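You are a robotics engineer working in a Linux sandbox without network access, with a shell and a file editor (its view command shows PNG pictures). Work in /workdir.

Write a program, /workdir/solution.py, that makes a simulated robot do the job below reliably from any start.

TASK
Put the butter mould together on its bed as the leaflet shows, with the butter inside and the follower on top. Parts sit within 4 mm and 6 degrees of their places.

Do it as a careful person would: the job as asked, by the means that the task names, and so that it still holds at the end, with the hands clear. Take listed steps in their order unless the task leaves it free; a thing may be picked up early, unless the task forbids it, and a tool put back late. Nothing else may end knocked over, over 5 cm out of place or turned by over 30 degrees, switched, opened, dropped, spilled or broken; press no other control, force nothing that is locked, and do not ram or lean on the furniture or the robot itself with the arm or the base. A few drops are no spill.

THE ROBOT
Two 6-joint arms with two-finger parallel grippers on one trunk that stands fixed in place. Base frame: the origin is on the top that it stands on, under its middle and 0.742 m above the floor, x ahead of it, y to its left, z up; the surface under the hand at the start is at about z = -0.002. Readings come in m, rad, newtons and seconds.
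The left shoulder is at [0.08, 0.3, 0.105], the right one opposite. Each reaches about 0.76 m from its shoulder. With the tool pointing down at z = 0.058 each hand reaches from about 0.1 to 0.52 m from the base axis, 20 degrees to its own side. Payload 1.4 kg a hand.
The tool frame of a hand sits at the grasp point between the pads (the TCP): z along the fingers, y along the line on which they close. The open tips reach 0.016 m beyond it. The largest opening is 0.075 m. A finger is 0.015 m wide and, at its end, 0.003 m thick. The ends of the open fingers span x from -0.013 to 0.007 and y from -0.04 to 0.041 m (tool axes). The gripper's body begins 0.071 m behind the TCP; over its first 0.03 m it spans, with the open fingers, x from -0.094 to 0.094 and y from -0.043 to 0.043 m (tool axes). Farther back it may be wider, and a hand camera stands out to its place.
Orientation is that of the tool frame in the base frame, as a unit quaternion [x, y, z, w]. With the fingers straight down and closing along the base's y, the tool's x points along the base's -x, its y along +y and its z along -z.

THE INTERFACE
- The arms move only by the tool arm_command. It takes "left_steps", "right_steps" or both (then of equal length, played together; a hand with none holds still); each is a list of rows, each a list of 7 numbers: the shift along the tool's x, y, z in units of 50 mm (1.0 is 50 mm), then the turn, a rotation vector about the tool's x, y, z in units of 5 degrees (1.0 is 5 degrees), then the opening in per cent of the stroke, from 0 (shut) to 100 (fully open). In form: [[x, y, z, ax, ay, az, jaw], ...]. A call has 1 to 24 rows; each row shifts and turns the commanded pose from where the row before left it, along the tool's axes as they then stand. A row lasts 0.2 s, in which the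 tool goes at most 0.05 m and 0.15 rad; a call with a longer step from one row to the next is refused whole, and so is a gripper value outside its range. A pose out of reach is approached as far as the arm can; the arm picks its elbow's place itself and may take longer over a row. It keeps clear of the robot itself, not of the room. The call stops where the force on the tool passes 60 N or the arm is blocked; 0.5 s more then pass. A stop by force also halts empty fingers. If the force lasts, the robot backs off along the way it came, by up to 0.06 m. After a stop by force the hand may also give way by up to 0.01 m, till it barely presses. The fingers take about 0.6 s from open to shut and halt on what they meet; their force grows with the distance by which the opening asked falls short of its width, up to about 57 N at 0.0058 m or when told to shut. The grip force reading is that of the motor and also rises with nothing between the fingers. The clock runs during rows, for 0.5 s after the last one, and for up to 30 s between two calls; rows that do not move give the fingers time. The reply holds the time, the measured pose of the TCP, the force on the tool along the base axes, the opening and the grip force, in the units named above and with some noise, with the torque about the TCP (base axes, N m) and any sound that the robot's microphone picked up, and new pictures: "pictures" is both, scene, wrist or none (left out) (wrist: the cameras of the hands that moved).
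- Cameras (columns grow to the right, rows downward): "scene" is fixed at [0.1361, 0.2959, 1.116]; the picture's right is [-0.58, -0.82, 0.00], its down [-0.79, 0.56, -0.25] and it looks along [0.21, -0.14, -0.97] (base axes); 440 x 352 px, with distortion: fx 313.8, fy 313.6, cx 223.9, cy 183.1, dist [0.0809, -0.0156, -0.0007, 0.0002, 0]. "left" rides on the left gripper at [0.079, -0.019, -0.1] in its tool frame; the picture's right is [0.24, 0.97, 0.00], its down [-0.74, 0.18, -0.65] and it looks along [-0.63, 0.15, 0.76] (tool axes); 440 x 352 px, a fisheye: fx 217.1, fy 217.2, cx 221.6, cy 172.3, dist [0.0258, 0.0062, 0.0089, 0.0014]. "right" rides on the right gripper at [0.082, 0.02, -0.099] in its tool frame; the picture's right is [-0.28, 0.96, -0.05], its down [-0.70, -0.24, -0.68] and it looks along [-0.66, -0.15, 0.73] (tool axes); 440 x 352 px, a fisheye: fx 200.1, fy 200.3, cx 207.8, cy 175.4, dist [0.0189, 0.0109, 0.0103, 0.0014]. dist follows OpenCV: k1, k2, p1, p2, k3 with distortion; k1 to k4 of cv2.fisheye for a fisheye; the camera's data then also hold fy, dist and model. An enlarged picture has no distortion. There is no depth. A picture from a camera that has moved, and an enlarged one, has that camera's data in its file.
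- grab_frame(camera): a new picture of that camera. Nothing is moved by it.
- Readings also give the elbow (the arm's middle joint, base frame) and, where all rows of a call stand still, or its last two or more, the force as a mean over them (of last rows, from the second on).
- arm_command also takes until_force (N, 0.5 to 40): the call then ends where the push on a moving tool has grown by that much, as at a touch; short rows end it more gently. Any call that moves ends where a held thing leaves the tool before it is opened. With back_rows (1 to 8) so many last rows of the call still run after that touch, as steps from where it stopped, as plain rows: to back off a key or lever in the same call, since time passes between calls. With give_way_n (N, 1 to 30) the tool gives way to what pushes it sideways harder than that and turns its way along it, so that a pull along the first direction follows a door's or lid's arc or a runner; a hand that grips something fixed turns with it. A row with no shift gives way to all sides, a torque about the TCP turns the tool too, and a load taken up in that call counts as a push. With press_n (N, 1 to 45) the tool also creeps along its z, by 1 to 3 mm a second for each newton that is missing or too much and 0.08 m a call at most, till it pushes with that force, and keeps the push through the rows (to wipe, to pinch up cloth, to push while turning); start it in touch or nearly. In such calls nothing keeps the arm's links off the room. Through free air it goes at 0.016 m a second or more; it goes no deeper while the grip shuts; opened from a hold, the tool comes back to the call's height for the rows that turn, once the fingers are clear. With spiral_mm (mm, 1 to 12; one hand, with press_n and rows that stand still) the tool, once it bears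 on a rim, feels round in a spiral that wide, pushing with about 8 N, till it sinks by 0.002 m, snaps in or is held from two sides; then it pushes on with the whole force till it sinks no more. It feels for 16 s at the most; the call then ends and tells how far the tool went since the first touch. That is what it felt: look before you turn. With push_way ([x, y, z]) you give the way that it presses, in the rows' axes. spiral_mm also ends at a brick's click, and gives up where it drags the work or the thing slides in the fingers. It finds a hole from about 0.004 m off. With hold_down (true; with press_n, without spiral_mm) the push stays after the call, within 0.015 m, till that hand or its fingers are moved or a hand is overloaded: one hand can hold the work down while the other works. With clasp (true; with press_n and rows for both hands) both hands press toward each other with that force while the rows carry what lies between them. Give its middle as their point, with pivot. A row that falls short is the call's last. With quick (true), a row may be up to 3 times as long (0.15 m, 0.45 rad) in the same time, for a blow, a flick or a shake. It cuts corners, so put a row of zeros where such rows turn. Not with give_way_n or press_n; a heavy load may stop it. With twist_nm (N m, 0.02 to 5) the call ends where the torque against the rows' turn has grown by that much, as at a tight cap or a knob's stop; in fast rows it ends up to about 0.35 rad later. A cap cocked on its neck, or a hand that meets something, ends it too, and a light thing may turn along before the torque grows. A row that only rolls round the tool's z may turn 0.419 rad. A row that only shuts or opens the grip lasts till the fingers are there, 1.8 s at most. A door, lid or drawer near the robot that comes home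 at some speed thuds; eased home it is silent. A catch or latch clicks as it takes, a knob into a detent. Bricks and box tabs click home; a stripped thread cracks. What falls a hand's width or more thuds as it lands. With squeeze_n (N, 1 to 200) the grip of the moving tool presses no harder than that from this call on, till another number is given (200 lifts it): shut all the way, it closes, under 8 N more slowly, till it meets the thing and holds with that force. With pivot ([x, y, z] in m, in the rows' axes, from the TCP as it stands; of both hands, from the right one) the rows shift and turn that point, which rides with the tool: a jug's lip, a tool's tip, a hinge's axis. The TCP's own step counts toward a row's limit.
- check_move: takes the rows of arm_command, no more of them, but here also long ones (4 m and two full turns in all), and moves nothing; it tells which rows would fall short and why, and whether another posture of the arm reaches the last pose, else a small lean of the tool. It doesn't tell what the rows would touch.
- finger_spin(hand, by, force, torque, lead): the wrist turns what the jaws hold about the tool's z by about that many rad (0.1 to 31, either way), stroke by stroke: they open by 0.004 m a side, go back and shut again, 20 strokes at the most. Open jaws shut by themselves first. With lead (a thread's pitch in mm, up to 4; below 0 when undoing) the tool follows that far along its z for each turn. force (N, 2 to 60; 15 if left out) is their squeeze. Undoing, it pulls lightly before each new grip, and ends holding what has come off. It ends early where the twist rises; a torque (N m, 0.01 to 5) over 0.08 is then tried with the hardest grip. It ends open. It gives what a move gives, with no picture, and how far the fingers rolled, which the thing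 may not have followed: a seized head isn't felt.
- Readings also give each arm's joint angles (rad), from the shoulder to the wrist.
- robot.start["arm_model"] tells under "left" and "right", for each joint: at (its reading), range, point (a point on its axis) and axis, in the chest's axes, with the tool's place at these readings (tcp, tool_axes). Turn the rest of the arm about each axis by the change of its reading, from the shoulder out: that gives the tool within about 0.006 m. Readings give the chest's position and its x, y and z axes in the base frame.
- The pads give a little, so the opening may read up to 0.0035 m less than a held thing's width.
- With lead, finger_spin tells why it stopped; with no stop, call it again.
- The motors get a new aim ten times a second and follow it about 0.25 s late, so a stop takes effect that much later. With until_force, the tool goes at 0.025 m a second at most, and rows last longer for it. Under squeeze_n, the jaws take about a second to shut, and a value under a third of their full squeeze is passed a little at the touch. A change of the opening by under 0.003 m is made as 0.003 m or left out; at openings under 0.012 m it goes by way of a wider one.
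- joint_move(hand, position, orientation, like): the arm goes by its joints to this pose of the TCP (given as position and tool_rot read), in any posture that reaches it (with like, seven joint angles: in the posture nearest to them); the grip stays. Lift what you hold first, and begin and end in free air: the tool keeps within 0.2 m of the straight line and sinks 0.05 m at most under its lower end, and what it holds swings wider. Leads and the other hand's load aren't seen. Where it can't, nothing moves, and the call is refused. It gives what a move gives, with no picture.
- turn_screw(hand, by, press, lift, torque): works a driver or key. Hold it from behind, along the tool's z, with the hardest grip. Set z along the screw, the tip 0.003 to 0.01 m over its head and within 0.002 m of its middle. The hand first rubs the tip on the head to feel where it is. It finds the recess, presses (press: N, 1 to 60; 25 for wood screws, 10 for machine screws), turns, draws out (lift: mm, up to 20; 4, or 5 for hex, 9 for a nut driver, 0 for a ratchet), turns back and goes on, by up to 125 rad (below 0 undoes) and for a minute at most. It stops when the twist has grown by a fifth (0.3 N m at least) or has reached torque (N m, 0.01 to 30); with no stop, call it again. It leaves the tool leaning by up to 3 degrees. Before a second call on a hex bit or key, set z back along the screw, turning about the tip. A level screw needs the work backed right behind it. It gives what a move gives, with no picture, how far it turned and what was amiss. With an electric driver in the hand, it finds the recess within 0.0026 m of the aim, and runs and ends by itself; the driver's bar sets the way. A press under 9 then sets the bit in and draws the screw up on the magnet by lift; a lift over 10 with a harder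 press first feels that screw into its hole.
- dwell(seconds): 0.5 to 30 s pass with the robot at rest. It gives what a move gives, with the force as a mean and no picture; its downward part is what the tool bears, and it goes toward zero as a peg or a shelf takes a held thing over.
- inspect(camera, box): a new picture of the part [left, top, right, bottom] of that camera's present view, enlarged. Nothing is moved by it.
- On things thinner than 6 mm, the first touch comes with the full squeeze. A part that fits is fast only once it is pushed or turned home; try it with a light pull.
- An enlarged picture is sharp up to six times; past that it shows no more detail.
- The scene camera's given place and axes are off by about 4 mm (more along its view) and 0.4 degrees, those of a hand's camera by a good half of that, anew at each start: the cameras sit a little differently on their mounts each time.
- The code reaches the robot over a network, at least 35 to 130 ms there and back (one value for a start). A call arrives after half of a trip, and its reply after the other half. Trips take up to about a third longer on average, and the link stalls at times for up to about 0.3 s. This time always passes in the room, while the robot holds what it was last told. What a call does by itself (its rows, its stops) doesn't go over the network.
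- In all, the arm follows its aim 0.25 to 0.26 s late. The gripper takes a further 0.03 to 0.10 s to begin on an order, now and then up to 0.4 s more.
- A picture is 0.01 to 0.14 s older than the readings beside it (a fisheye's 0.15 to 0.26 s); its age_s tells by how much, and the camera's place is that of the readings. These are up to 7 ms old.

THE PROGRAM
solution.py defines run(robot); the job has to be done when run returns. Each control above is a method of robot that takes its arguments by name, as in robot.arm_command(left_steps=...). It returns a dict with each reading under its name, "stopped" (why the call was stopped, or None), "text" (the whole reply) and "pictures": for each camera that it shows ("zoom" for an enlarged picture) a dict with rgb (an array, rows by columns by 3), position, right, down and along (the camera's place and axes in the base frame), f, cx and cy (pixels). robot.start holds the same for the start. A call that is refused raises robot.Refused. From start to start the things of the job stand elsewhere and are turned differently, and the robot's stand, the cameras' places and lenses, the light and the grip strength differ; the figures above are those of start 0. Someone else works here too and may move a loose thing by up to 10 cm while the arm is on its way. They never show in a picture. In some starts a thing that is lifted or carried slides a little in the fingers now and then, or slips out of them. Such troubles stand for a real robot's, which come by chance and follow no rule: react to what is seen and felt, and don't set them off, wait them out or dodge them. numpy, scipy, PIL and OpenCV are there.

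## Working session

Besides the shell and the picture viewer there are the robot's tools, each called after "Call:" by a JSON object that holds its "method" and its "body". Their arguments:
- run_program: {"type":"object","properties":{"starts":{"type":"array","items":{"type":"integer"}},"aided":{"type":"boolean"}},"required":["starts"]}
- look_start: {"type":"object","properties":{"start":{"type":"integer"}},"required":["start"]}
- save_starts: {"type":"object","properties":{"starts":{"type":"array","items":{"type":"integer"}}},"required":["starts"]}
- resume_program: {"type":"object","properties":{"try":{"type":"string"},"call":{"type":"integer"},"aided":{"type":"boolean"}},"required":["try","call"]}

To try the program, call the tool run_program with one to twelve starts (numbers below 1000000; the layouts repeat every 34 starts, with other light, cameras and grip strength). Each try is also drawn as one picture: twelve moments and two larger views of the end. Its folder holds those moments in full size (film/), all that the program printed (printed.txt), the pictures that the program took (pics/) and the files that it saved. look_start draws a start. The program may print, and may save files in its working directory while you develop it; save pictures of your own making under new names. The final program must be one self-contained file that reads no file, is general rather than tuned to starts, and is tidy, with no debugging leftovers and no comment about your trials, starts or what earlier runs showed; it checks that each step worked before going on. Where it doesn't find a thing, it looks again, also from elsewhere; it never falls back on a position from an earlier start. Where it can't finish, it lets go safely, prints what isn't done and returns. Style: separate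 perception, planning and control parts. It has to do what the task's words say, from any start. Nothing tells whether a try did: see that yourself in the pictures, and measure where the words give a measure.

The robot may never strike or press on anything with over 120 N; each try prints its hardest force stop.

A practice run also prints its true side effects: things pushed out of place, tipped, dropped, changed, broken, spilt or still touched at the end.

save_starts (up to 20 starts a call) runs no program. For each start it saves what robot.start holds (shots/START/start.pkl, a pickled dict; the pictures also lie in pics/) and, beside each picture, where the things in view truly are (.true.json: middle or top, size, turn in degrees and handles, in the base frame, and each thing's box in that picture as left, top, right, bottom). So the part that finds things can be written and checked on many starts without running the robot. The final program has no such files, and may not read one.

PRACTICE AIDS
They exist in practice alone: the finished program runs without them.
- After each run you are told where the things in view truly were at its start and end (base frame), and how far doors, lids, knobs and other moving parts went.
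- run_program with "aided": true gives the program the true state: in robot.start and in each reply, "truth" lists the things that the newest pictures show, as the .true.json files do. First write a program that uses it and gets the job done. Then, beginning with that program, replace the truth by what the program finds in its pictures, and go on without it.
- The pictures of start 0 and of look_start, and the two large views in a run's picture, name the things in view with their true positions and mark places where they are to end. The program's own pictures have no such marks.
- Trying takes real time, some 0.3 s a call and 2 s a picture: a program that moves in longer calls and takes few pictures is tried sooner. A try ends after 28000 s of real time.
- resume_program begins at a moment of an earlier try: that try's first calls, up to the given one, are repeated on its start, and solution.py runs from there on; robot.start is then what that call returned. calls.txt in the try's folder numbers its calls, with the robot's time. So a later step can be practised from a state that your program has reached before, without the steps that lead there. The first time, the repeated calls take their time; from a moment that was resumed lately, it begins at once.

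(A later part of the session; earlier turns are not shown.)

```bash
cd /workdir && sed -n 301,560p src/f_scene.py; cat src/g_room.py
```

```text
        spots += [(210 * t, 153 + sign * (153 - d), d) for sign in (-1, 1) for d in across for t in along]
        x, up, inside = np.array(spots).T
        points = np.column_stack([x, np.where(up > 0, 0.5, 1) * up, 0.866 * np.maximum(up, 0)]) * MM
        maps = []
        for picture in pictures:
            small = picture.reduced(3)
            coarse = np.stack(np.meshgrid(*(np.arange(1.5, n, 4) for n in small.size)), -1)
            free = cast(small.robot + self.bodies, small.eye, small.rays(coarse.reshape(-1, 2)))[2] < 0
            free = cv2.resize(np.float32(free).reshape(coarse.shape[:2]), tuple(small.size)) * small.valid
            white = (tint(small.rgb) - picture.table) @ (1, -0.8, 0)
            white = np.tanh(4 * white / np.clip(np.percentile(white, 98), 0.25, 0.7) - 2)
            maps.append((small, np.float32(white * free)))

        def scores(trials):
            turned = np.einsum("nij,pj->npi", axis_turns(2, trials[:, 2]), points) * trials[:, 3, None, None]
            placed = turned + np.column_stack([trials[:, :2], np.full(len(trials), self.level)])[:, None]
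            whites = sum(sample(white, small.project(placed)) for small, white in maps)
            return whites @ np.where(inside > 0, 1, -0.7) / len(points) - 3 * (trials[:, 3] - 1) ** 2

        random = np.random.default_rng(0)
        middle = np.array([*self.bed.centre[:2], heading(self.bed.local), 1.0])
        trials = middle + random.uniform(-1, 1, (4000, 4)) * (0.75, 0.75, 0.7, 0.07)
        for width in np.geomspace(1.2, 0.05, 20):
            trials = trials[np.argsort(-in_batches(scores, 250, trials))[:30]]
            steps = random.normal(size=(450, 4)) * (0.04, 0.04, 0.15, 0.04) * width
            trials = np.vstack([trials, np.repeat(trials, 15, 0) + steps])
        x, y, angle, scale = trials[0]
        debug("found", "leaflet", scores(trials[:1]), scale)
        if scores(trials[:1])[0] > 0.15:
            self.bodies.append(leaflet(scale, shift(x, y, self.level) @ turn(z=angle)))

    def evidence(self, picture, group, doubt):
        """Fits a group to one picture and tells how much speaks for it there, or against it if below zero."""
        support, count = Fit([picture], group, self.bodies, {group[0]: doubt}).search().refine().support()
        colour, share, _ = colour_match(picture, group[0], self.bodies + group[1:])
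        debug("ev", support, count, colour, share)
        return (support + colour - 0.8 - 2 * max(0.27 - support, 0)) * min(count / 60, 1) * share

    def weigh(self, group, guesses, pictures):
        """Tries poses of group[0], on which the others ride, and adds them to the scene if one is borne out.

        Each guess comes with the pictures to which it is fitted first.
        """
        body, best, tried = group[0], (0.1, None, None), []
        tilt = dict(holder=1, pin=8).get(body.kind, 4)
        for guess, sources in guesses:
            body.local = guess
            doubt = level_doubt(body, (5, 5, tilt / 2), (tilt, tilt, 7))
            support, count = Fit(sources, group, self.bodies, {body: doubt}).search().refine().support()
            where, worth = body.local, 0
            if support < 0.15 or any(norm(twist_between(old, where) * (20, 20, 20, 1, 1, 1)) < 0.05 for old in tried):
                continue
            tried.append(where)
            for picture in pictures:
                worth += max(self.evidence(picture, group, doubt / len(sources)), -0.3)
                body.local = where
            strayed = [norm((old.centre - body.centre)[:2]) for old in self.lost if old.kind == body.kind]
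            if strayed:      # it is likely to be near by, and perhaps on other things, where colour tells little
                worth += 6 * min(support - 0.29, 0.14) * min(count / 400, 1) - 0.6 * min(min(strayed) / 0.4, 1) ** 2
            elif body.kind in self.LOOSE:
                worth -= 8 * self.buried(body)
            if body.kind == "follower" and lean(where) > 150 * DEG:      # its knob hardly shows against its plate
                worth /= 2
            debug("seek", body.kind, support, count, worth, body.centre / MM)
            if worth > 0.1 and worth + support > best[0]:
                best = worth + support, where, doubt
        if best[1] is None:
            return False
        debug("found", body.kind, best[0])
        body.local, body.doubt = best[1], best[2] / 2
        self.bodies += group
        return True

    def seek(self, kind, clues):
        """Looks all over for one thing, and most of all round the place where one like it was lost."""
        body, random = self.kit.body(kind), self.random
        before = [old for old in self.lost if old.kind == kind]
        cells = random.choice(self.cells.reshape(-1, 2), 100000, p=(self.region / self.region.sum()).ravel())
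        places = np.vstack([old.centre[:2] + random.normal(size=(8000, 2)) * 0.055 for old in before[-1:]] + [cells])
        places += random.uniform(-0.005, 0.005, places.shape)
        relief, rests = Relief(self.marks() + self.cameras.stand[:3], self.level), self.kit.rests(kind, bool(before))
        for clue in clues:
            clue.tune(body.shape, clue.lens.eye[2] - self.level - 0.05)
        found = dragnet(body.shape, rests[:1] * 2 + rests, clues, relief, places[bool(before) | (relief.under(places) < self.level + MM)], random)
        debug("net", kind, *["%.2f" % score + fmt(apply(where, body.shape.centre) / MM) for score, where in found[:4]])
        guesses = [where for score, where in found if score > max(0.5 * found[0][0], 0.25)]
        if before:
            known = [old.local for old in before] + [self.bed.local @ seat for seat in self.kit.seats().get(kind, [])]
            guesses += [where for where in known if all(norm(apply(where, body.shape.centre) - other.centre) > 0.01 for other in self.bodies)]
        pictures = [clue.picture for clue in clues]
        if self.weigh([body], [(guess, pictures) for guess in guesses], pictures) and before:
            self.lost.remove(min(before, key=lambda old: norm(old.centre - body.centre)))

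    def lose(self, body):
        """Forgets where a thing is; it will be sought first round its last place."""
        debug("LOST", body.kind, body.world)
        self.bodies.remove(body)
        self.lost.append(body)
        self.interest += 5 * np.exp(-(norm(self.cells - body.centre[:2]) / 0.14) ** 2)

    def blind_spots(self):
        """Points of the table on which something missing may lie, and weights that tell how likely that is."""
        points = np.pad(self.cells.reshape(-1, 2), ((0, 0), (0, 1)), constant_values=self.level + 0.008)
        weights = self.interest * (gaps_between(self.bodies + self.cameras.stand, points) > 0).reshape(self.bare.shape)
        weights = (weights ** 2 / (ndimage.uniform_filter(weights, 9) + 1e-9)).ravel()
        chosen, counts = np.unique(np.searchsorted(np.cumsum(weights), np.arange(0.5, 200) / 200 * weights.sum()), return_counts=True)
        return points[chosen], counts.astype(float)

    def note(self, picture, bare):
        """Keeps track of where the table has been seen, and how closely."""
        points = np.pad(self.cells, ((0, 0), (0, 0), (0, 1)), constant_values=self.level + 0.008)
        rays = points - picture.eye
        hidden = cast(self.bodies + picture.robot, picture.eye, rays.reshape(-1, 3))[0].reshape(bare.shape) > 1
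        closeness = np.minimum(0.3 / norm(rays), 1) ** 2 * picture.shows(picture.project(points))
        self.interest *= 1 - np.maximum(0.7 * bare ** 3, np.where(hidden, 0.25, 0.8) * closeness)
        self.bare = np.maximum(self.bare, bare)

    def missing(self):
        found = [body.kind for body in self.bodies]
        wanted = ("bed", "holder", "leaflet") + ("side", "side", "end", "end") * bool(self.holder) + self.LOOSE
        return [kind for i, kind in enumerate(wanted) if wanted[:i + 1].count(kind) > found.count(kind)]

    def survey(self, pictures):
        """Looks in the pictures for all that has not been found yet."""
        if not self.bed and not self.find_bed(pictures):
            return
        placed = [picture for picture in pictures if self.register(picture)]
        if not self.holder:
            self.find_holder(placed)
            placed = [picture for picture in pictures if picture in placed or self.register(picture)]
        placed = [picture for picture in pictures if picture in placed or np.trace(picture.mover.doubt) < 1e-3]
        bare = {picture: self.top_view(picture, self.bed.centre, 0.55).bare(self.cells) for picture in placed}
        if "leaflet" in self.missing() and placed:
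            self.find_leaflet(placed)
        sought, falls = [kind for kind in self.missing() if kind in Kit.MASSES and placed], self.lost[-1:] * bool(placed)
        clues = [Clues(picture, self.bodies) for picture in placed if sought]
        for kind in sought:
            self.seek(kind, clues)
        for fallen in falls:
            self.muster(fallen.centre, placed)
        for picture in placed:
            self.note(picture, bare[picture])

    def muster(self, place, pictures):
        """Checks on the loose things round a place where something has fallen."""
        for mark in [mark for mark in self.marks() if norm((mark.centre - place)[:2]) < 0.25 < 2 * norm(mark.centre - self.bed.centre)]:
            fit = Fit(pictures, [mark], self.bodies, {mark: level_doubt(mark, 1.5, 1)}).refine()
            support, count = fit.support()
            fit.undo()
            debug("muster", mark.kind, support, count)
            if support < 0.27 and count > 150 and not self.follow(mark, pictures) and support < 0.14 and mark is not self.holder:
                self.lose(mark)

    def balance(self, picture):
        """Finds the table's tint in a picture."""
        pixels = np.stack(np.meshgrid(*(np.linspace(0, n, 30) for n in picture.size)), -1).reshape(-1, 2)
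        pixels = pixels[picture.shows(pixels)]
        near = norm(picture.on_level(pixels, self.level) - self.bed.centre) < 0.55
        pixels = pixels[near & (cast(self.bodies + picture.robot, picture.eye, picture.rays(pixels))[2] < 0)]
        picture.table = TopView.commonest(tint(picture.colours(pixels)))
        return picture

    def locate(self, body, limb, doubt, site=None):
        """Measures a thing, lying or held, against the hand and a site; False if it is not about there."""
        if body.kind == "butter":
            body.shape = self.kit.pinched_butter if body.parent and abs(body.local[1, 1]) > 0.7 else self.kit.shapes["butter"]
        points = body.shape.corners + np.sign(body.shape.corners - body.shape.centre) * 6 * MM
        points = np.concatenate([apply(where, points) for where in (body.world, site) if where is not None])
        pictures = [self.balance(self.cameras.whole(limb.hand))] + self.cameras.close_ups(points)
        debug_save("look", (self, body, limb, doubt, pictures), self.kit)
        found = self.measure(body, limb, doubt, pictures)
        joined = any(gaps_between([body], end.centre[None])[0] < 0.04 for end in self.of_kind("end"))
        if found and body.kind == "side" and site is None and not joined:
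            self.face(body, pictures)
        return found

    def measure(self, body, limb, doubt, pictures):
        stance, wide, held = limb.stance, pictures[0], body is limb.held
        marks = sorted([mark for mark in self.marks() if mark is not body],
                       key=lambda mark: norm(mark.centre - body.centre) - mark.shape.radius)
        marks = [mark for mark in marks if wide.shows(wide.project(apply(mark.world, mark.shape.corners))).any()][:7]
        sighted, prior = self.aim(wide, marks + [body] * (not held))
        free = {picture.mover: picture.mover.doubt + spread(0.3, 0.02) for picture in pictures}
        free.update({mark: mark.doubt for mark in marks if mark is not self.bed})
        free.update({stance: prior, body: doubt})
        fit = Fit(pictures, [body] + marks, self.bodies, free)
        stance.local = sighted
        Fit(pictures, [body], self.bodies, {body: doubt}).search(800).search()
        fit.resume().refine((3.0, 2.0, 1.0))
        strays = [mark for mark in marks if mark is not self.bed and fit.support(mark)[0] < 0.24 and fit.support(mark)[1] > 50]
        debug("marks", *["%s:%.2f/%d" % (m.kind[:3], *fit.support(m)) for m in marks])
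        if strays:
            fit.bodies = [other for other in fit.bodies if other not in strays]
            fit.refine((3.0, 1.0))
        support, count = fit.support(body)
        colour, share, tints = colour_match(wide, body, [other for other in self.bodies if other is not body])
        debug("look", body.kind, "held" * held, len(pictures), support, count, colour, share, "all", fit.support()[0], "body", md(twist_between(fit.first[fit.frames.index(body)], body.local)), "hand", md(twist_between(fit.first[fit.frames.index(stance)], stance.local)))
        if count < 25 or support + 0.5 * share * min(colour - 0.2, 0) < 0.23 or not held and self.buried(body) > 0.5:
            fit.undo()
            return False
        if support > 0.33 and share > 0.6:
            body.shape.hue.learn(tints)
        for frame, first in zip(fit.frames, fit.first):
            if frame is stance or frame is body.parent:
                self.trust(fit, frame)
            elif frame is body or frame in fit.bodies and fit.support(frame)[1] > 80:
                frame.doubt, frame.misses = fit.covariance(frame) + level_doubt(frame, 0.4, 0.2), 0
            else:
                frame.local = first
        for mark in strays:
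            self.follow(mark, pictures)
        return True

    def buried(self, body):
        """The share of a thing that seems to lie inside the table or other things."""
        points = apply(body.world, dots(body.shape, 0.006))
        inside = gaps_between([mark for mark in self.marks() if mark is not body], points) < -3 * MM
        return np.mean(inside | (points[:, 2] < self.level - 6 * MM))

    def follow(self, mark, pictures):
        """Finds a thing again that has shifted a little, or else counts it as missed."""
        doubt = level_doubt(mark, (8, 8, 1), (1, 1, 6)) + spread(0, (10 * (mark.kind in ("side", "end")), 0, 0))
        fit = Fit(pictures, [mark], self.bodies, {mark: doubt}).search(800).search().refine()
        support, count = fit.support()
        debug("follow", mark.kind, support, count, md(twist_between(fit.first[0], mark.local)))
        if support > 0.38 and count > 80:
            mark.doubt, mark.misses = level_doubt(mark, 2, 1), 0
        else:
            fit.undo()
            mark.misses += 1
        return mark.misses == 0

    def face(self, side, pictures):
        """Gathers evidence of which way round a long side is; only its housings and mortises tell."""
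        first, options, fits = side.local, [], []
        for flip in self.kit.flips("side"):
            side.local = first @ flip
            support, count = Fit(pictures, [side], self.bodies, {side: level_doubt(side, 1, 0.5)}).refine().support()
            options.append(side.local if options else first)
            fits.append((support, count))
        supports, counts = np.transpose(fits)
        votes = 0.7 * self.facings.get(side, np.array([20.0, 0, 0, 0])) + (supports - 0.2) * counts * (supports.max() > 0.35)
        debug("face", votes)
        side.local, self.facings[side] = options[votes.argmax()], votes[np.arange(4) ^ votes.argmax()]


# ======================================================================================
# Planning
# ======================================================================================

WIDEST = 0.075


def shortfall(value, wanted):
    return (np.maximum(wanted - value, 0) / wanted) ** 2


class Room:
    """What one arm has to keep off: table, things, the robot itself, and what lies beyond the work."""

    HEED = 0.04
    BERTHS = dict(robot=0.003, leaflet=-0.015)

    def __init__(self, scene, limb, part=None, neighbour=None):
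        self.limb, self.level = limb, scene.level
        self.bodies = [body for body in scene.bodies + scene.cameras.stand if body is not part]
        self.neighbour = neighbour
        self.shunned = scene.cameras.stand[:3] + scene.of_kind("leaflet")
        work = np.concatenate([apply(body.world, body.shape.corners) for body in scene.bodies if body.kind != "leaflet"]
                              + [[other.kin.foot + (x, 0, 0) for x in (-0.05, 0.08)] for other in scene.cameras.limbs.values()])
        self.fence = ConvexHull(work[:, :2]).equations
        self.back = scene.bed.local[:3, 1], (work @ scene.bed.local[:3, 1]).max()
        swings = [np.arctan2(*(body.centre - limb.kin.foot)[1::-1]) for body in [scene.bed] + scene.marks()]
        self.swings = max(min(*swings, 0) - 0.3, -1.7), min(max(*swings, 0) + 0.3, 1.7)
        read = np.array([(swings[0], 0.3, 1.7, 1.0, 0, 0), (swings[0], 0.95, 0.65, 1.1, 0, 0)])      # folded and stretched
        true = limb.kin.solve(np.array([nudged(tool, limb.calibration.error(tool, limb.load)[0]) for tool in limb.kin.forward(read)]))
        self.offsets, self.slacks, self.local_offsets = read - true, self.slack(true), {}

    @staticmethod
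    def slack(q):
        """How strongly the joint angles answer to a shift of the wrist."""
        return 1 / np.maximum(q[..., 2:3] - Kinematics.FORE_BEND, 0.15)

    def balls(self, q, opening, cargo=None):
        """Centres and radii of the balls that cover arm, hand and the points of a cargo, for many postures."""
        hand = self.limb.figure.hand_balls(opening)
        if cargo is not None:
            hand = np.vstack([hand, np.pad(cargo, ((0, 0), (0, 1)))])
        tools = self.limb.kin.forward(q)
        centres, radii = self.limb.figure.arm_balls(q)
        centres = np.concatenate([centres, hand[:, :3] @ tools[:, :3, :3].transpose(0, 2, 1) + tools[:, None, :3, 3]], 1)
        return np.float32(centres), np.float32(np.append(radii, hand[:, 3]))

    def outside(self, points):
        return (points[..., :2] @ self.fence[:, :2].T + self.fence[:, 2]).max(-1)

    def clearance(self, q, opening, cargo=None):
        """For each posture the narrowest gap to anything, and a cost for nearing the stand or the leaflet, or leaving the work."""
        centres, radii = self.balls(q, opening, cargo)
        big = np.flatnonzero(radii > 0.013)
        hand = np.append(big[big >= 10], np.arange(10, len(radii), 6))
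        own = (norm(centres[:, hand, None] - centres[:, None, :6]) - radii[hand, None] - radii[:6]).min((1, 2))
        heights = centres[..., 2] - radii - self.level
        gaps = np.minimum(np.minimum(heights, 1.8 * heights) + 0.004, self.HEED)
        cramped = shortfall(gaps_between(self.shunned, centres[:, hand].reshape(-1, 3)).reshape(len(q), -1) - radii[hand], 0.03).max(1)
        for body in self.bodies:
            blocks = body.shape.blocks
            bounds = apply(body.world, list(itertools.product(*zip(blocks[..., 0].min(0), blocks[..., 1].max(0)))))
            berth, near = self.BERTHS.get(body.kind, 0), np.arange(len(radii)) > 0
            for axis in range(3):
                near = near & (np.abs(centres[..., axis] - bounds[:, axis].mean()) < np.ptp(bounds[:, axis]) / 2 + radii + berth + gaps)
            found = gaps_to(blocks, np.float32(apply(inverse(body.world), centres[near])))
            gaps[near] = np.minimum(gaps[near], found - np.broadcast_to(radii, near.shape)[near] - berth)
        gap, near = np.minimum(gaps.min(1), own + 0.01), cramped > 0
        if near.any():      # the robot itself refuses postures that by their readings come close to its stand
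            read, sizes = self.balls(q[near] + [self.offset(posture) for posture in q[near]], opening)
            apart = gaps_between(self.shunned[:3], read.reshape(-1, 3)).reshape(len(read), -1) - sizes
            gap[near] = np.minimum(gap[near], apart[:, 10:].min(1) - 0.012)
        if self.neighbour:
            mine = np.append(np.arange(1, 10), hand)
            apart = cdist(centres[:, mine].reshape(-1, 3), self.neighbour[0]) - self.neighbour[1]
            gap = np.minimum(gap, (apart.min(1).reshape(len(q), -1) - radii[mine]).min(1) - 0.015)
        return gap, self.trespass(centres[:, big], radii[big]) + 3 * cramped

    def trespass(self, centres, radii):
        """For each set of balls, a cost for going low outside the work or far behind it, where unknown things may stand."""
        out = np.minimum(self.outside(centres) + radii - 0.08, 0.27 + radii - centres[..., 2])
        out = np.maximum(out, 2 * (centres @ self.back[0] + radii - self.back[1] - 0.11))
        return (np.maximum(out.max(1), 0) / 0.05) ** 2

    def reading(self, q):
        """Roughly what the joints read in true postures."""
        share = np.minimum((self.slack(q) - self.slacks[0]) / (self.slacks[1] - self.slacks[0]), 2.5)
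        return q + self.offsets[0] + share * (self.offsets[1] - self.offsets[0])

    def offset(self, posture):
        """From a true posture to its readings, more exactly; like postures share it."""
        cell, kin = tuple(np.round(3 * posture)), self.limb.kin
        if cell not in self.local_offsets:
            tool = kin.forward(posture)
            self.local_offsets[cell] = wrap(kin.solve(tool) - kin.solve(nudged(tool, self.limb.calibration.error(tool, self.limb.load)[0])))
        return self.local_offsets[cell]

    def margin(self, q):
        """The angle left before a joint's limit, or before the wrist or the elbow goes slack."""
        q = self.reading(q)
        return np.minimum(self.limb.kin.margin(q), np.minimum(1.4 - np.abs(q[..., 4]), (q[..., 2] - 0.4) / 3))

    def bulk(self, q, opening, cargo=None):
        """The room that this arm takes in the given postures, for its neighbour to keep off."""
        centres, radii = self.balls(np.array(q), opening, cargo)
        some = (radii > 0.013) | (np.arange(len(radii)) % 5 == 0)
        return centres[:, some].reshape(-1, 3), np.tile(np.maximum(radii[some], 0.015), len(q))

    def path(self, goal, opening, cargo=None):
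        """Postures along a short and free way to the goal, bred from bent versions of the straight one."""
        start, random = self.limb.posture, np.random.default_rng(0)
        levers = np.array([0.35, 0.35, 0.3, 0.22, 0.17, 0.08])
        heed, lowness = (self.HEED, 0) if cargo is None else (0.028, 30)      # a part is carried low

        def postures(bends, count):
            share = (1 - np.cos(np.linspace(0, np.pi, count)))[:, None] / 2
            weights = 4 * share * (1 - share) * np.hstack([(1 - share) ** 3 * 2.5, 4 * share * (1 - share), share ** 3 * 2.5])
            return start + share * (goal - start) + weights @ bends

        def judge(bends, count):
            q = postures(bends, count)
            gap, out = (values.reshape(len(q), -1) for values in self.clearance(q.reshape(-1, 6), opening, cargo))
            steps = norm(np.gradient(q, axis=1) * levers)
            ease = np.minimum(gap[:, [0, -1]].min(1, keepdims=True) - 0.002, 0.004)
            faults = np.maximum(ease - gap, 0) + 0.2 * np.maximum(min(self.margin(q[0, [0, -1]]).min() - 0.01, 0.03) - self.margin(q), 0)
            height = np.maximum(self.limb.kin.forward(q)[..., 2, 3] - 0.07, 0)
            return (steps * (1 + 25 * shortfall(gap, heed) + 3 * out + lowness * height) + 100 * faults).sum(1), faults.any(1)

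        count = int(np.clip(norm((goal - start) * levers) / 0.018, 10, 32))
        lifts = [(0, 0, 0), (0, -0.06, 0), (0.25, 0.25, 0.25), (0.4, 0.4, 0.4)]
        lifts += [np.multiply(form, lift) for form in ((1, 0, 1), (1, 0.5, 1), (1, -0.3, 0), (0, -0.3, 1)) for lift in (0.05, 0.1, 0.2)]
        bends = np.array([np.outer(lift, (0, -1, -0.6, 0.6, 0, 0)) for lift in lifts])
        costs = judge(bends, count)[0]
        for width in (0.15, 0.15, 0.1, 0.1, 0.06, 0.06, 0.03) + (0.5, 0.3, 0.2, 0.1, 0.05) * 4:
            best = np.argsort(costs)[:4]
            fresh = np.repeat(bends[best], 6, 0) + random.normal(size=(24, 3, 6)) * random.random((24, 1, 1)) * width * 0.35 / levers
            bends, costs = np.vstack([bends[best], fresh]), np.append(costs[best], judge(fresh, count)[0])
            if width <= 0.05 and not judge(bends[[costs.argmin()]], 3 * count)[1][0]:
                return postures(bends[costs.argmin()], 60)
        raise Trouble("no free way for the %s arm" % self.limb.hand)

    def lookout(self, points, weights, near, keep_off=None, other_eye=None, inertia=0.15):
        """A free posture from which the hand's camera sees much of the points, and how well it sees each."""
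        limb, low, high = self.limb, (self.swings[0], -0.5, 0.9, -0.2, -1.1, -1.9), (self.swings[1], 1.0, 2.4, 1.45, 1.1, 1.9)
        q = np.vstack([limb.posture, np.random.default_rng(len(limb.calibration.lessons)).uniform(low, high, (6000, 6))])
        tools = limb.kin.forward(q)
        cameras = tools @ limb.figure.mount

        def sights(some):
            local = (points - some[:, None, :3, 3]) @ some[:, :3, :3]
            aim, far, above = unit(local), norm(local), some[:, None, 2, 3] - points[:, 2]
            seen = (aim[..., 2] > 0.7) & (aim[..., 1] < -0.02) & (aim[..., 1] > -0.62)
            return np.float32(seen * np.minimum(near / far, 1) ** 1.5 * np.clip(above / far / 0.6, 0, 1))

        quality = in_batches(sights, 200, cameras)
        worth = quality @ weights / weights.sum() - 0.02 * norm(q - q[0]) - 30 * (np.abs(tools[:, 2, 3] - 0.31) > 0.17)
        worth[0] += inertia or -1
        blocked = keep_off or self.neighbour
        rough = np.concatenate([limb.kin.chain(q)[0][:, 1:], tools[:, None, :3, 3], cameras[:, None, :3, 3]], 1)
        apart = in_batches(lambda some: (cdist(some, blocked[0]) - blocked[1]).min(1), 1000, rough.reshape(-1, 3))
        worth -= 20 * shortfall(apart.reshape(len(q), -1).min(1), 0.1) + self.trespass(rough, 0.03)
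        best = np.argsort(-worth)[:250]
        neighbour, self.neighbour = self.neighbour, blocked
        gap, out = self.clearance(q[best], WIDEST)
        self.neighbour = neighbour
        worth[best] -= 20 * shortfall(gap, 0.035) + out
        best = best[np.argsort(-worth[best])[:16]]
        for i in best:
            eye = cameras[i, :3, 3]
            hidden = shaded(eye, points, *blocked) | (cast(self.bodies, eye, points - eye)[0] > 1.02)
            worth[i] -= (quality[i] * hidden) @ weights / weights.sum()
            quality[i] *= ~hidden
            if other_eye is not None:
                worth[i] -= 0.7 * shaded(other_eye, points, *self.bulk(q[[i]], WIDEST)) @ weights / weights.sum()
        choice = best[worth[best].argmax()]
        debug("lookout", limb.hand, choice, worth[choice], q[choice])
        return q[choice], quality[choice]


def shaded(eye, points, centres, radii):
    """Tells for each point whether one of the balls lies between it and the eye."""
    along = np.clip(unit(points - eye) @ (centres - eye).T, 0, norm(points - eye)[:, None] - 0.03)
    return (norm(unit(points - eye)[:, None] * along[..., None] - (centres - eye)) < radii).any(1)
```

```bash
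cd /workdir && sed -n 1,290p src/h_route.py
```

```text
APPROACH = 0.05         # from how far back along the fingers a hand comes in
FINGER_GAP = 0.004      # the least room between an open finger and the part
PAD = shift(0.001, 0, -0.008)


def grips(kit, kind, figure, need=0):
    """Ways to hold a part: tool poses in its frame, the widths between the pads, and costs.

    Each fan of grips is given by the middle of the pads, the closing axis, the width along that, the usual
    direction of the fingers, the degrees that they may swing either way about the axis, and a cost.
    A need of 1 adds awkward grips for parts that lie far off or hemmed in, and 2 those for overturned parts.
    """
    x, y, z = np.eye(3)
    knob = [np.array([np.sin(a), np.cos(a), 0]) for a in np.arange(6) * np.pi / 6]
    fans = {
        "side": [((along, 0, 44), y, 16, -z, 70, abs(along) / 80) for along in (0, -25, 25)],
        "end": [((along, 0, 41), y, 12, -z, 60, abs(along) / 60) for along in (0, -8, 8)],
        "bar": [((-1, 0, 12), y, 26, -z, 60, 0), ((-5, 0, 14), y, 26, -z, 60, 0.2), ((36, 0, 10), y, 18, -z, 50, 0.8),
                ((0, 0, 23), x, 24, -z, 70, 0.8), ((0, -8, 22), x, 24, -z, 45, 1.3), ((0, 8, 22), x, 24, -z, 45, 1.3)],
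        "pin": [((0, 0, 0), y, 18, -z, 120, 0)],
        "butter": [((0, 0, height), y, 53, -z, 40, cost) for height, cost in ((36, 0), (40, 0.1), (43, 0.4))],
        "follower": [((0, 0, 45), axis, 30, -z, 60, 0) for axis in knob],
        "block": [((along, 0, 0), axis, width, -x, 130, along / 50) for along in (0, 20) for axis, width in ((y, 44), (z, 32))],
    }[kind] + (need > 0) * {
        "side": [((along, 0, 48), y, 16, -z, 70, 1.5) for along in (-55, 55)],
        "end": [((along, 0, 43), y, 12, -z, 70, 1) for along in (-18, 18)],
        "bar": [((along, 0, 10), y, 18, -z, 60, 1.2) for along in (60, 85)],
        "pin": [((0, 0, -22), z, 60, x, 0, 2), ((0, 0, -24), y, 7, x, 40, 2), ((0, 0, -41), y, 7, x, 50, 2.5)],
        "butter": [((along, 0, 28), y, 53, -z, 70, 0.8 + along / 10) for along in (0, 10, 20)],
        "follower": [((0, 0, 45), axis, 30, -z, 120, 1) for axis in knob],
    }.get(kind, []) + (need > 1) * {
        "side": [((along, 0, 33), z, 66, y, 170, (along / 45) ** 2) for along in (0, -30, 30, -72, 72)]
                + [((along, 0, 20), y, 16, z, 60, abs(along) / 40) for along in (0, -55, 55)]
                + [((sign * 85, 0, 33), y, 16, -sign * x, 80, 3) for sign in (-1, 1)],
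        "end": [((along, 0, 29), z, 58, y, 170, 0) for along in (0, 12, 24)] + [((22, 0, 29), y, 12, -x, 60, 0), ((0, 0, 12), x, 68.4, y, 60, 1)],
        "bar": [((along, 0, 6), axis, width, usual, 170, 0) for along in (40, 70, 100) for axis, width, usual in ((y, 18, z), (z, 12, y))]
               + [((0, 0, 11), y, 26, z, 120, 0), ((0, 0, 12), z, 24, y, 170, 0)],
        "pin": [((0, 0, -38), y, 7, x + z, 50, 0)],
        "butter": [((along, 0, 23), axis, width, -x, 130, along / 10) for along in (0, 20) for axis, width in ((y, 53), (z, 46))],
        "follower": [((along, 0, 7), y, 55.8, z, 170, along / 40) for along in (0, 30)] + [((36, 0, 9), z, 18, -x, 120, 1)],
    }.get(kind, [])
    if need and kind in ("side", "end", "butter"):       # a shallow pinch, askew to the faces, reaches farthest
        width, top = np.ptp(kit.shapes[kind].blocks[0, 1:], axis=1) / kit.mm
        for skew in np.array([-19, -10, 10, 19] + [-27, 27] * (kind == "side")) * DEG:
            depth, tilted = 12 if kind == "butter" else 9, turn(x=skew)[:3, :3]
            middle = (top - depth - width / 2 * np.tan(abs(skew))) * z + 8 * tilted[:, 2]
            cost = (1.5 + 18 * skew ** 2) * (3 if kind == "butter" else 1)
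            fans.append((middle, tilted[:, 1], width / np.cos(skew) + depth * np.sin(abs(skew)), -tilted[:, 2], 40, cost))
    found = []
    for middle, axis, width, usual, swing, cost in fans:
        balls = figure.hand_balls(width * kit.mm + 0.014)
        for degrees, flip in itertools.product(range(-swing, swing + 1, 5 if kind == "pin" else 10), (1, -1)):
            along, closing = apply(turn(*axis * degrees * DEG), unit(usual)), flip * axis
            grip = pose(np.column_stack([np.cross(closing, along), closing, along]), np.multiply(middle, kit.mm)) @ PAD
            grip = grip @ shift(z=-0.002 if kind == "pin" else -0.003 * (axis is z))
            gaps = gaps_to(kit.shapes[kind].blocks, apply(grip, balls[:, :3])) - balls[:, 3]
            twin = flip < 0 and kind == "pin" and axis is y
            if not twin and width * kit.mm < WIDEST - 0.003 and (gaps > np.where(balls[:, 2] < -0.07, 0.004, -0.004)).all():
                found.append((grip, width * kit.mm, cost))
    return found


def pokes(part, point, way, figure):
    """Ways to push a part with shut fingers near a point of it, in the form that grips() gives."""
    balls, found, level = figure.hand_balls(0.0), [], pose(part.local[:3, :3].T, point)
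    for tilt, side, roll in itertools.product((0, 15, 30, 45, 58), range(0, 360, 30), range(0, 360, 45)):
        tool = level @ turn(z=side * DEG) @ turn(y=np.pi - tilt * DEG) @ turn(z=(roll - side) * DEG) @ shift(-0.002, 0, -0.013)
        for back in np.arange(0, 0.012, 0.0005) if tilt or not side else ():
            poke = shift(*(-back * way)) @ tool
            gaps = gaps_to(part.shape.blocks, apply(poke, balls[:, :3])) - balls[:, 3]
            if gaps.min() > 0:
                found += [(poke, 0.0, 100 * back)] * bool(balls[gaps < 0.004, 2].min(initial=0) > -0.03)
                break
    return found


class Spot:
    """A place for a part. The track leads from a pose in free air to the one at which it is let go."""

    def __init__(self, track, cost=0.0):
        self.track, self.cost = np.array(track), cost


def from_above(where, cost=0.0):
    return Spot([shift(z=0.04) @ where, shift(z=0.008) @ where, where], cost)


def corner_first(kit, half, depth, short, inset, dip, press, roll, pitch, sx, sy):
    """Into a tight recess: one corner dips in, finds the recess's corner, and the part is righted."""
    corner, dipped = kit.at(sx * half[0], sy * half[1]), depth - dip
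    steps = [(-inset, -3.2, depth + 18, 1, 1), (-inset, -3.2, depth + 4, 1, 1), (-inset, -3.2, dipped, 1, 1), (2, -3.2, dipped, 1, 1),
             (2, -2, depth - 2.3, 1, 0), (0.5, press, depth - 2.6, 1, 0), (0, press, depth - 5.5, 0.8, 0),
             (0, press / 2, depth - 7, 0, 0), (0, 0.4, short, 0, 0)]
    return [corner @ kit.at(sx * x, sy * y, z) @ turn(-sy * roll * a * DEG, sx * pitch * b * DEG) @ inverse(corner)
            for x, y, z, a, b in steps]


def threading(kit, out, slope, swerve):
    """A bar so many mm out of its seat. To spare room behind, it comes in aslant, as far as the mortise lets it."""
    share, play = (np.interp(out, (62, 92, 107, 120, 130), row) for row in ((0, 0.4, 0.6, 1, 1.7), (0, 4.5, 13, 25, 34)))
    mouth = kit.at(17, 0, 7)
    return mouth @ turn(y=min(slope, play) * DEG, z=np.clip(swerve * share, -play, play) * DEG) @ inverse(mouth) @ kit.at(-out, 0, 1.2)


def ways_in(kit, kind, seat, start=130):
    """The spots by which a part can go into its seat; a bar may start fewer mm out, if it is part way in."""
    if kind in ("side", "end", "follower"):
        sizes = dict(side=((105, 8), 8, 0, 4.5, 3.6, 3, 14, 2.2), end=((34.2, 6), 58, 1, 3, 2.3, 2, 14, 4),
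                     follower=((50.4, 27.9), 12, 2, 3, 2.3, 1.5, 4, 2.5))[kind]
        ways = [(corner_first(kit, *sizes, sx, sy), 0.3 * (kind == "side" and sy > 0)) for sx in (-1, 1) for sy in (-1, 1)]
    elif kind == "bar":
        ways = [([threading(kit, min(out, start), slope, swerve) for out in (130, 120, 107, 92, max(short, 48), short)],
                 cost + slope / 8 + np.sqrt(abs(swerve)) / 2)
                for short, cost in ((0, 0), (16, 0.8), (30, 1.0), (62, 5)) if short < max(start - 23, 1)
                for slope, swerve in [(0, 0)] + [(5, 0), (3, -9), (3, 9), (2, -25), (2, 25), (5, -25), (5, 25)] * (start > 80)]
    elif kind == "pin":
        mouth = kit.at(z=-14)
        ways = [([mouth @ turn(x=-1.5 * DEG * (out > 0)) @ inverse(mouth) @ kit.at(z=out) for out in (64, 49, 34, short)], cost)
                for short, cost in ((0, 0), (10, 0.3), (20, 0.7), (28, 1.2))]
    else:
        ways = [([kit.at(z=out) for out in (76, 63, 50, short)], (short - 20) / 15) for short in (20, 24, 28, 32, 36)]
    return [Spot(seat @ np.array(track), cost) for track, cost in ways]


class Leg:
    """One carry or push: the arm, its grip in the part's frame, the width of that, and where the part goes.

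    If the other hand is to take the part there, in the air, the relay is the leg of that hand.
    """

    def __init__(self, part, limb, grip, width, spot, cost, relay=None):
        self.part, self.limb, self.grip, self.width, self.spot, self.cost, self.relay = part, limb, grip, width, spot, cost, relay

    def postures(self, track):
        tools = track[[0, -1, -1]] @ self.grip
        tools[-1] = tools[-1] @ shift(z=-APPROACH)
        return list(self.limb.kin.solve(tools))


class Router:
    """Finds the best way to bring a part to one of some spots, setting it down on the way if need be."""

    LEG_COST, UNCHECKED = 2.5, 0.25

    def __init__(self, scene, part, ways, whim=0):
        """A whim above zero shuffles the costs, so that a route that has failed is not taken again."""
        self.scene, self.part, self.limbs = scene, part, list(scene.cameras.limbs.values())
        self.random, self.whim = np.random.default_rng(whim), min(whim, 3) / 2
        self.rooms = [Room(scene, limb, part) for limb in self.limbs]
        self.loose = [body for body in self.rooms[0].bodies if body is not scene.bed and Mould(scene).entered(body)[0] is None]
        self.holder = next((limb for limb in self.limbs if limb.held is part), None)
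        if self.holder:
            ways.append((inverse(part.local), self.holder.stance.opening, np.inf))
        self.grips, self.widths, self.grip_costs = (np.array(column) for column in zip(*ways))
        self.grip_costs = self.grip_costs + self.whim * self.random.random(len(ways))
        self.turns = scene.kit.symmetries(part.kind) if self.widths.any() else np.eye(4)[None]

    def costs(self, track, exact):
        """For each arm, like turn of the part and grip, the cost of leading the part along the track."""
        tools = track[:, None, None] @ self.turns[:, None] @ self.grips
        out = np.full((2,) + tools.shape[1:3], np.inf)
        usable = np.nonzero(tools[-1, :, :, 2, 2] < -0.3)
        tools = np.concatenate([tools[:, usable[0], usable[1]], tools[-1:, usable[0], usable[1]] @ shift(z=-APPROACH)])
        for room, costs in zip(self.rooms, out):
            q = room.limb.kin.solve(tools)
            margin = room.margin(q).min(0)
            cost = 1.5 * shortfall(margin, 0.25) + 0.7 * np.arccos(np.minimum(-tools[-1, :, 2, 2], 1)) ** 2
            cost += sum(1.5 * np.exp(-(norm(q - posture).min(0) / 0.3) ** 2) for posture in room.limb.setbacks)
            cost[(margin < (0.0 if self.holder else 0.04)) | (np.ptp(q, axis=0).max(1, initial=0) > 1.3)] = np.inf
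            for width in np.unique(self.widths) if exact else ():
                some = np.flatnonzero(np.isfinite(cost) & (self.widths[usable[1]] == width))
                if len(some):
                    cost[some] += self.crowding(room, q[:, some], width)
            costs[usable] = cost
        return out

    @staticmethod
    def crowding(room, q, width):
        shut = room.clearance(q[:-2:1 + (len(q) > 7)].reshape(-1, 6), width)[0].reshape(-1, q.shape[1])
        gap, out = (values.reshape(2, -1) for values in room.clearance(q[-2:].reshape(-1, 6), min(width + 2 * FINGER_GAP, WIDEST)))
        close, loose = np.minimum(shut.min(0), gap[0]), np.minimum(shut[0], gap[1])
        cost = 3 * shortfall(close, 0.007) + 1.5 * shortfall(loose, 0.016) + out.max(0)
        return np.where((close > -0.005) & (loose > 0), cost, np.inf)

    def pick_ups(self, source):
        """The costs of coming to hold the part; source is the track out of where it lies."""
        if not self.holder:
            return self.costs(source, True) + self.grip_costs
        costs = np.full((2, len(self.turns), len(self.grips)), np.inf)
        costs[self.limbs.index(self.holder), 0, -1] = 0
        return costs

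    def best(self, source, goals, direct=True):
        """The first leg of the cheapest route, or None."""
        first = self.pick_ups(source)
        if not goals or np.isinf(first).all():
            return None
        leg = self.search(first, goals, [])
        if not direct and (not leg or leg.cost > first.min() + self.LEG_COST + 1):
            rest = self.scene.kit.rests(self.part.kind)[0]
            leg = self.search(first, goals, rest_spots(self.scene, self.part, rest, self.random)) or leg
        return leg

    def search(self, first, goals, rests):
        """Checks the spots of the cheapest route for room, again and again; unchecked spots grow dearer meanwhile."""
        spots = [Spot(spot.track, spot.cost + self.whim * self.random.random()) for spot in goals + rests]
        checked = {}
        table = np.array([self.costs(spot.track, False).min(1).ravel() + spot.cost for spot in spots])
        table[len(goals):] += self.UNCHECKED
        for count in range(150):
            table[[i not in checked for i in range(len(spots))]] += count / 700
            route, cost = self.cheapest(first.min(1).ravel(), table, len(goals))
            if not np.isfinite(cost):
                return None
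            if all(i in checked for _, i in route):
                (arm, grip), i = divmod(route[0][0], len(self.grips)), route[0][1]
                taken, put = (self.turns[costs[arm, :, grip].argmin()] for costs in (first, checked[i]))
                spot = Spot(spots[i].track @ put @ inverse(taken))
                debug("route", self.part.kind, cost, len(spots), len(checked), [(*divmod(g, len(self.grips)), i) for g, i in route])
                return Leg(self.part, self.limbs[arm], taken @ self.grips[grip], self.widths[grip], spot, cost)
            for i in {i for _, i in route} - set(checked):
                checked[i] = self.costs(spots[i].track, True)
                table[i] = checked[i].min(1).ravel() + spots[i].cost + self.obstruction(spots[i])
        return None

    def obstruction(self, spot):
        """A cost for loose things in the part's own way."""
        points = np.concatenate([apply(where, dots(self.part.shape, 0.015)) for where in spot.track])
        return 3 * shortfall(gaps_between(self.loose, points).min(), 0.005)

    def cheapest(self, holding, table, goals):
        """The cheapest chain of (arm and grip, spot) that ends on one of the first spots, and its cost."""
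        chains, best = [[] for _ in holding], ([], np.inf)
        for _ in range(4):
            totals = holding + table
            holds, arrivals = totals.argmin(1), totals.min(1)
            goal = arrivals[:goals].argmin()
            if arrivals[goal] < best[1]:
                best = chains[holds[goal]] + [(holds[goal], goal)], arrivals[goal]
            if len(table) == goals:
                break
            onward = arrivals[goals:, None] + table[goals:] + np.tile(self.grip_costs, 2) + self.LEG_COST
            chains = [chains[holds[i]] + [(holds[i], i)] for i in onward.argmin(0) + goals]
            holding = onward.min(0)
        return best


class Relay:
    """Plans how an overturned part is picked up and passed to the other hand, which takes it from its top."""

    COST = 5.0

    def __init__(self, scene, part, figure, whim):
        self.scene, self.part, self.figure = scene, part, figure
        self.giver, self.taker = (Router(scene, part, grips(scene.kit, part.kind, figure, need), whim) for need in (2, 1))
        self.takes = (self.taker.turns[:, None] @ self.taker.grips).reshape(-1, 4, 4)
        self.widths = np.tile(self.taker.widths, len(self.taker.turns))
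        self.take_costs = self.taker.grip_costs + 1.5 * slants(scene.kit, part.kind, self.taker.grips) ** 4
        self.take_costs[np.abs(self.taker.grips[:, 2, 1]) > 0.01] = np.inf

    @staticmethod
    def crowding(apart, radii, others):
        """A cost from the distances between two sets of balls; the larger they are, the more room they need."""
        gap = (apart - 1.35 * (radii[:, None] + others)).min((-2, -1))
        return np.where(gap > 0.002, 3 * shortfall(gap, 0.02), np.inf)

    def pair_costs(self, grip):
        """For one grip of the giving hand, the cost of having the other hand at each of its own."""
        mine, costs = self.figure.hand_balls(self.giver.widths[grip] + 0.008), np.zeros(len(self.takes))
        for width in np.unique(self.widths):
            balls, takes = self.figure.hand_balls(min(width + 0.016, WIDEST)), self.takes[self.widths == width]
            centres = balls[:, :3] @ takes[:, :3, :3].swapaxes(1, 2) + takes[:, None, :3, 3]
            apart = cdist(centres.reshape(-1, 3), apply(self.giver.grips[grip], mine[:, :3]))
            costs[self.widths == width] = self.crowding(apart.reshape(len(takes), len(balls), -1), balls[:, 3], mine[:, 3])
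        return costs

    def meeting_places(self):
        """Poses of the part between the arms, with costs: it is best held low, free and not over the bed."""
        random, points, bodies = self.giver.random, dots(self.part.shape), self.giver.rooms[0].bodies
        for rotation in Rotation.random(500, random).as_matrix():
            middle = random.uniform((0.2, -0.14, 0.08), (0.46, 0.14, 0.2))
            where = pose(rotation, middle) @ shift(*-self.part.shape.centre)
            gap = min(gaps_between(bodies, apply(where, points)).min(), apply(where, points)[:, 2].min())
            if gap > 0.04:
                yield where, 8 * middle[2] + 1.5 * shortfall(gaps_between([self.scene.bed], middle[None] * (1, 1, 0))[0], 0.08)

    def best(self, source):
        first = self.giver.pick_ups(source)
```

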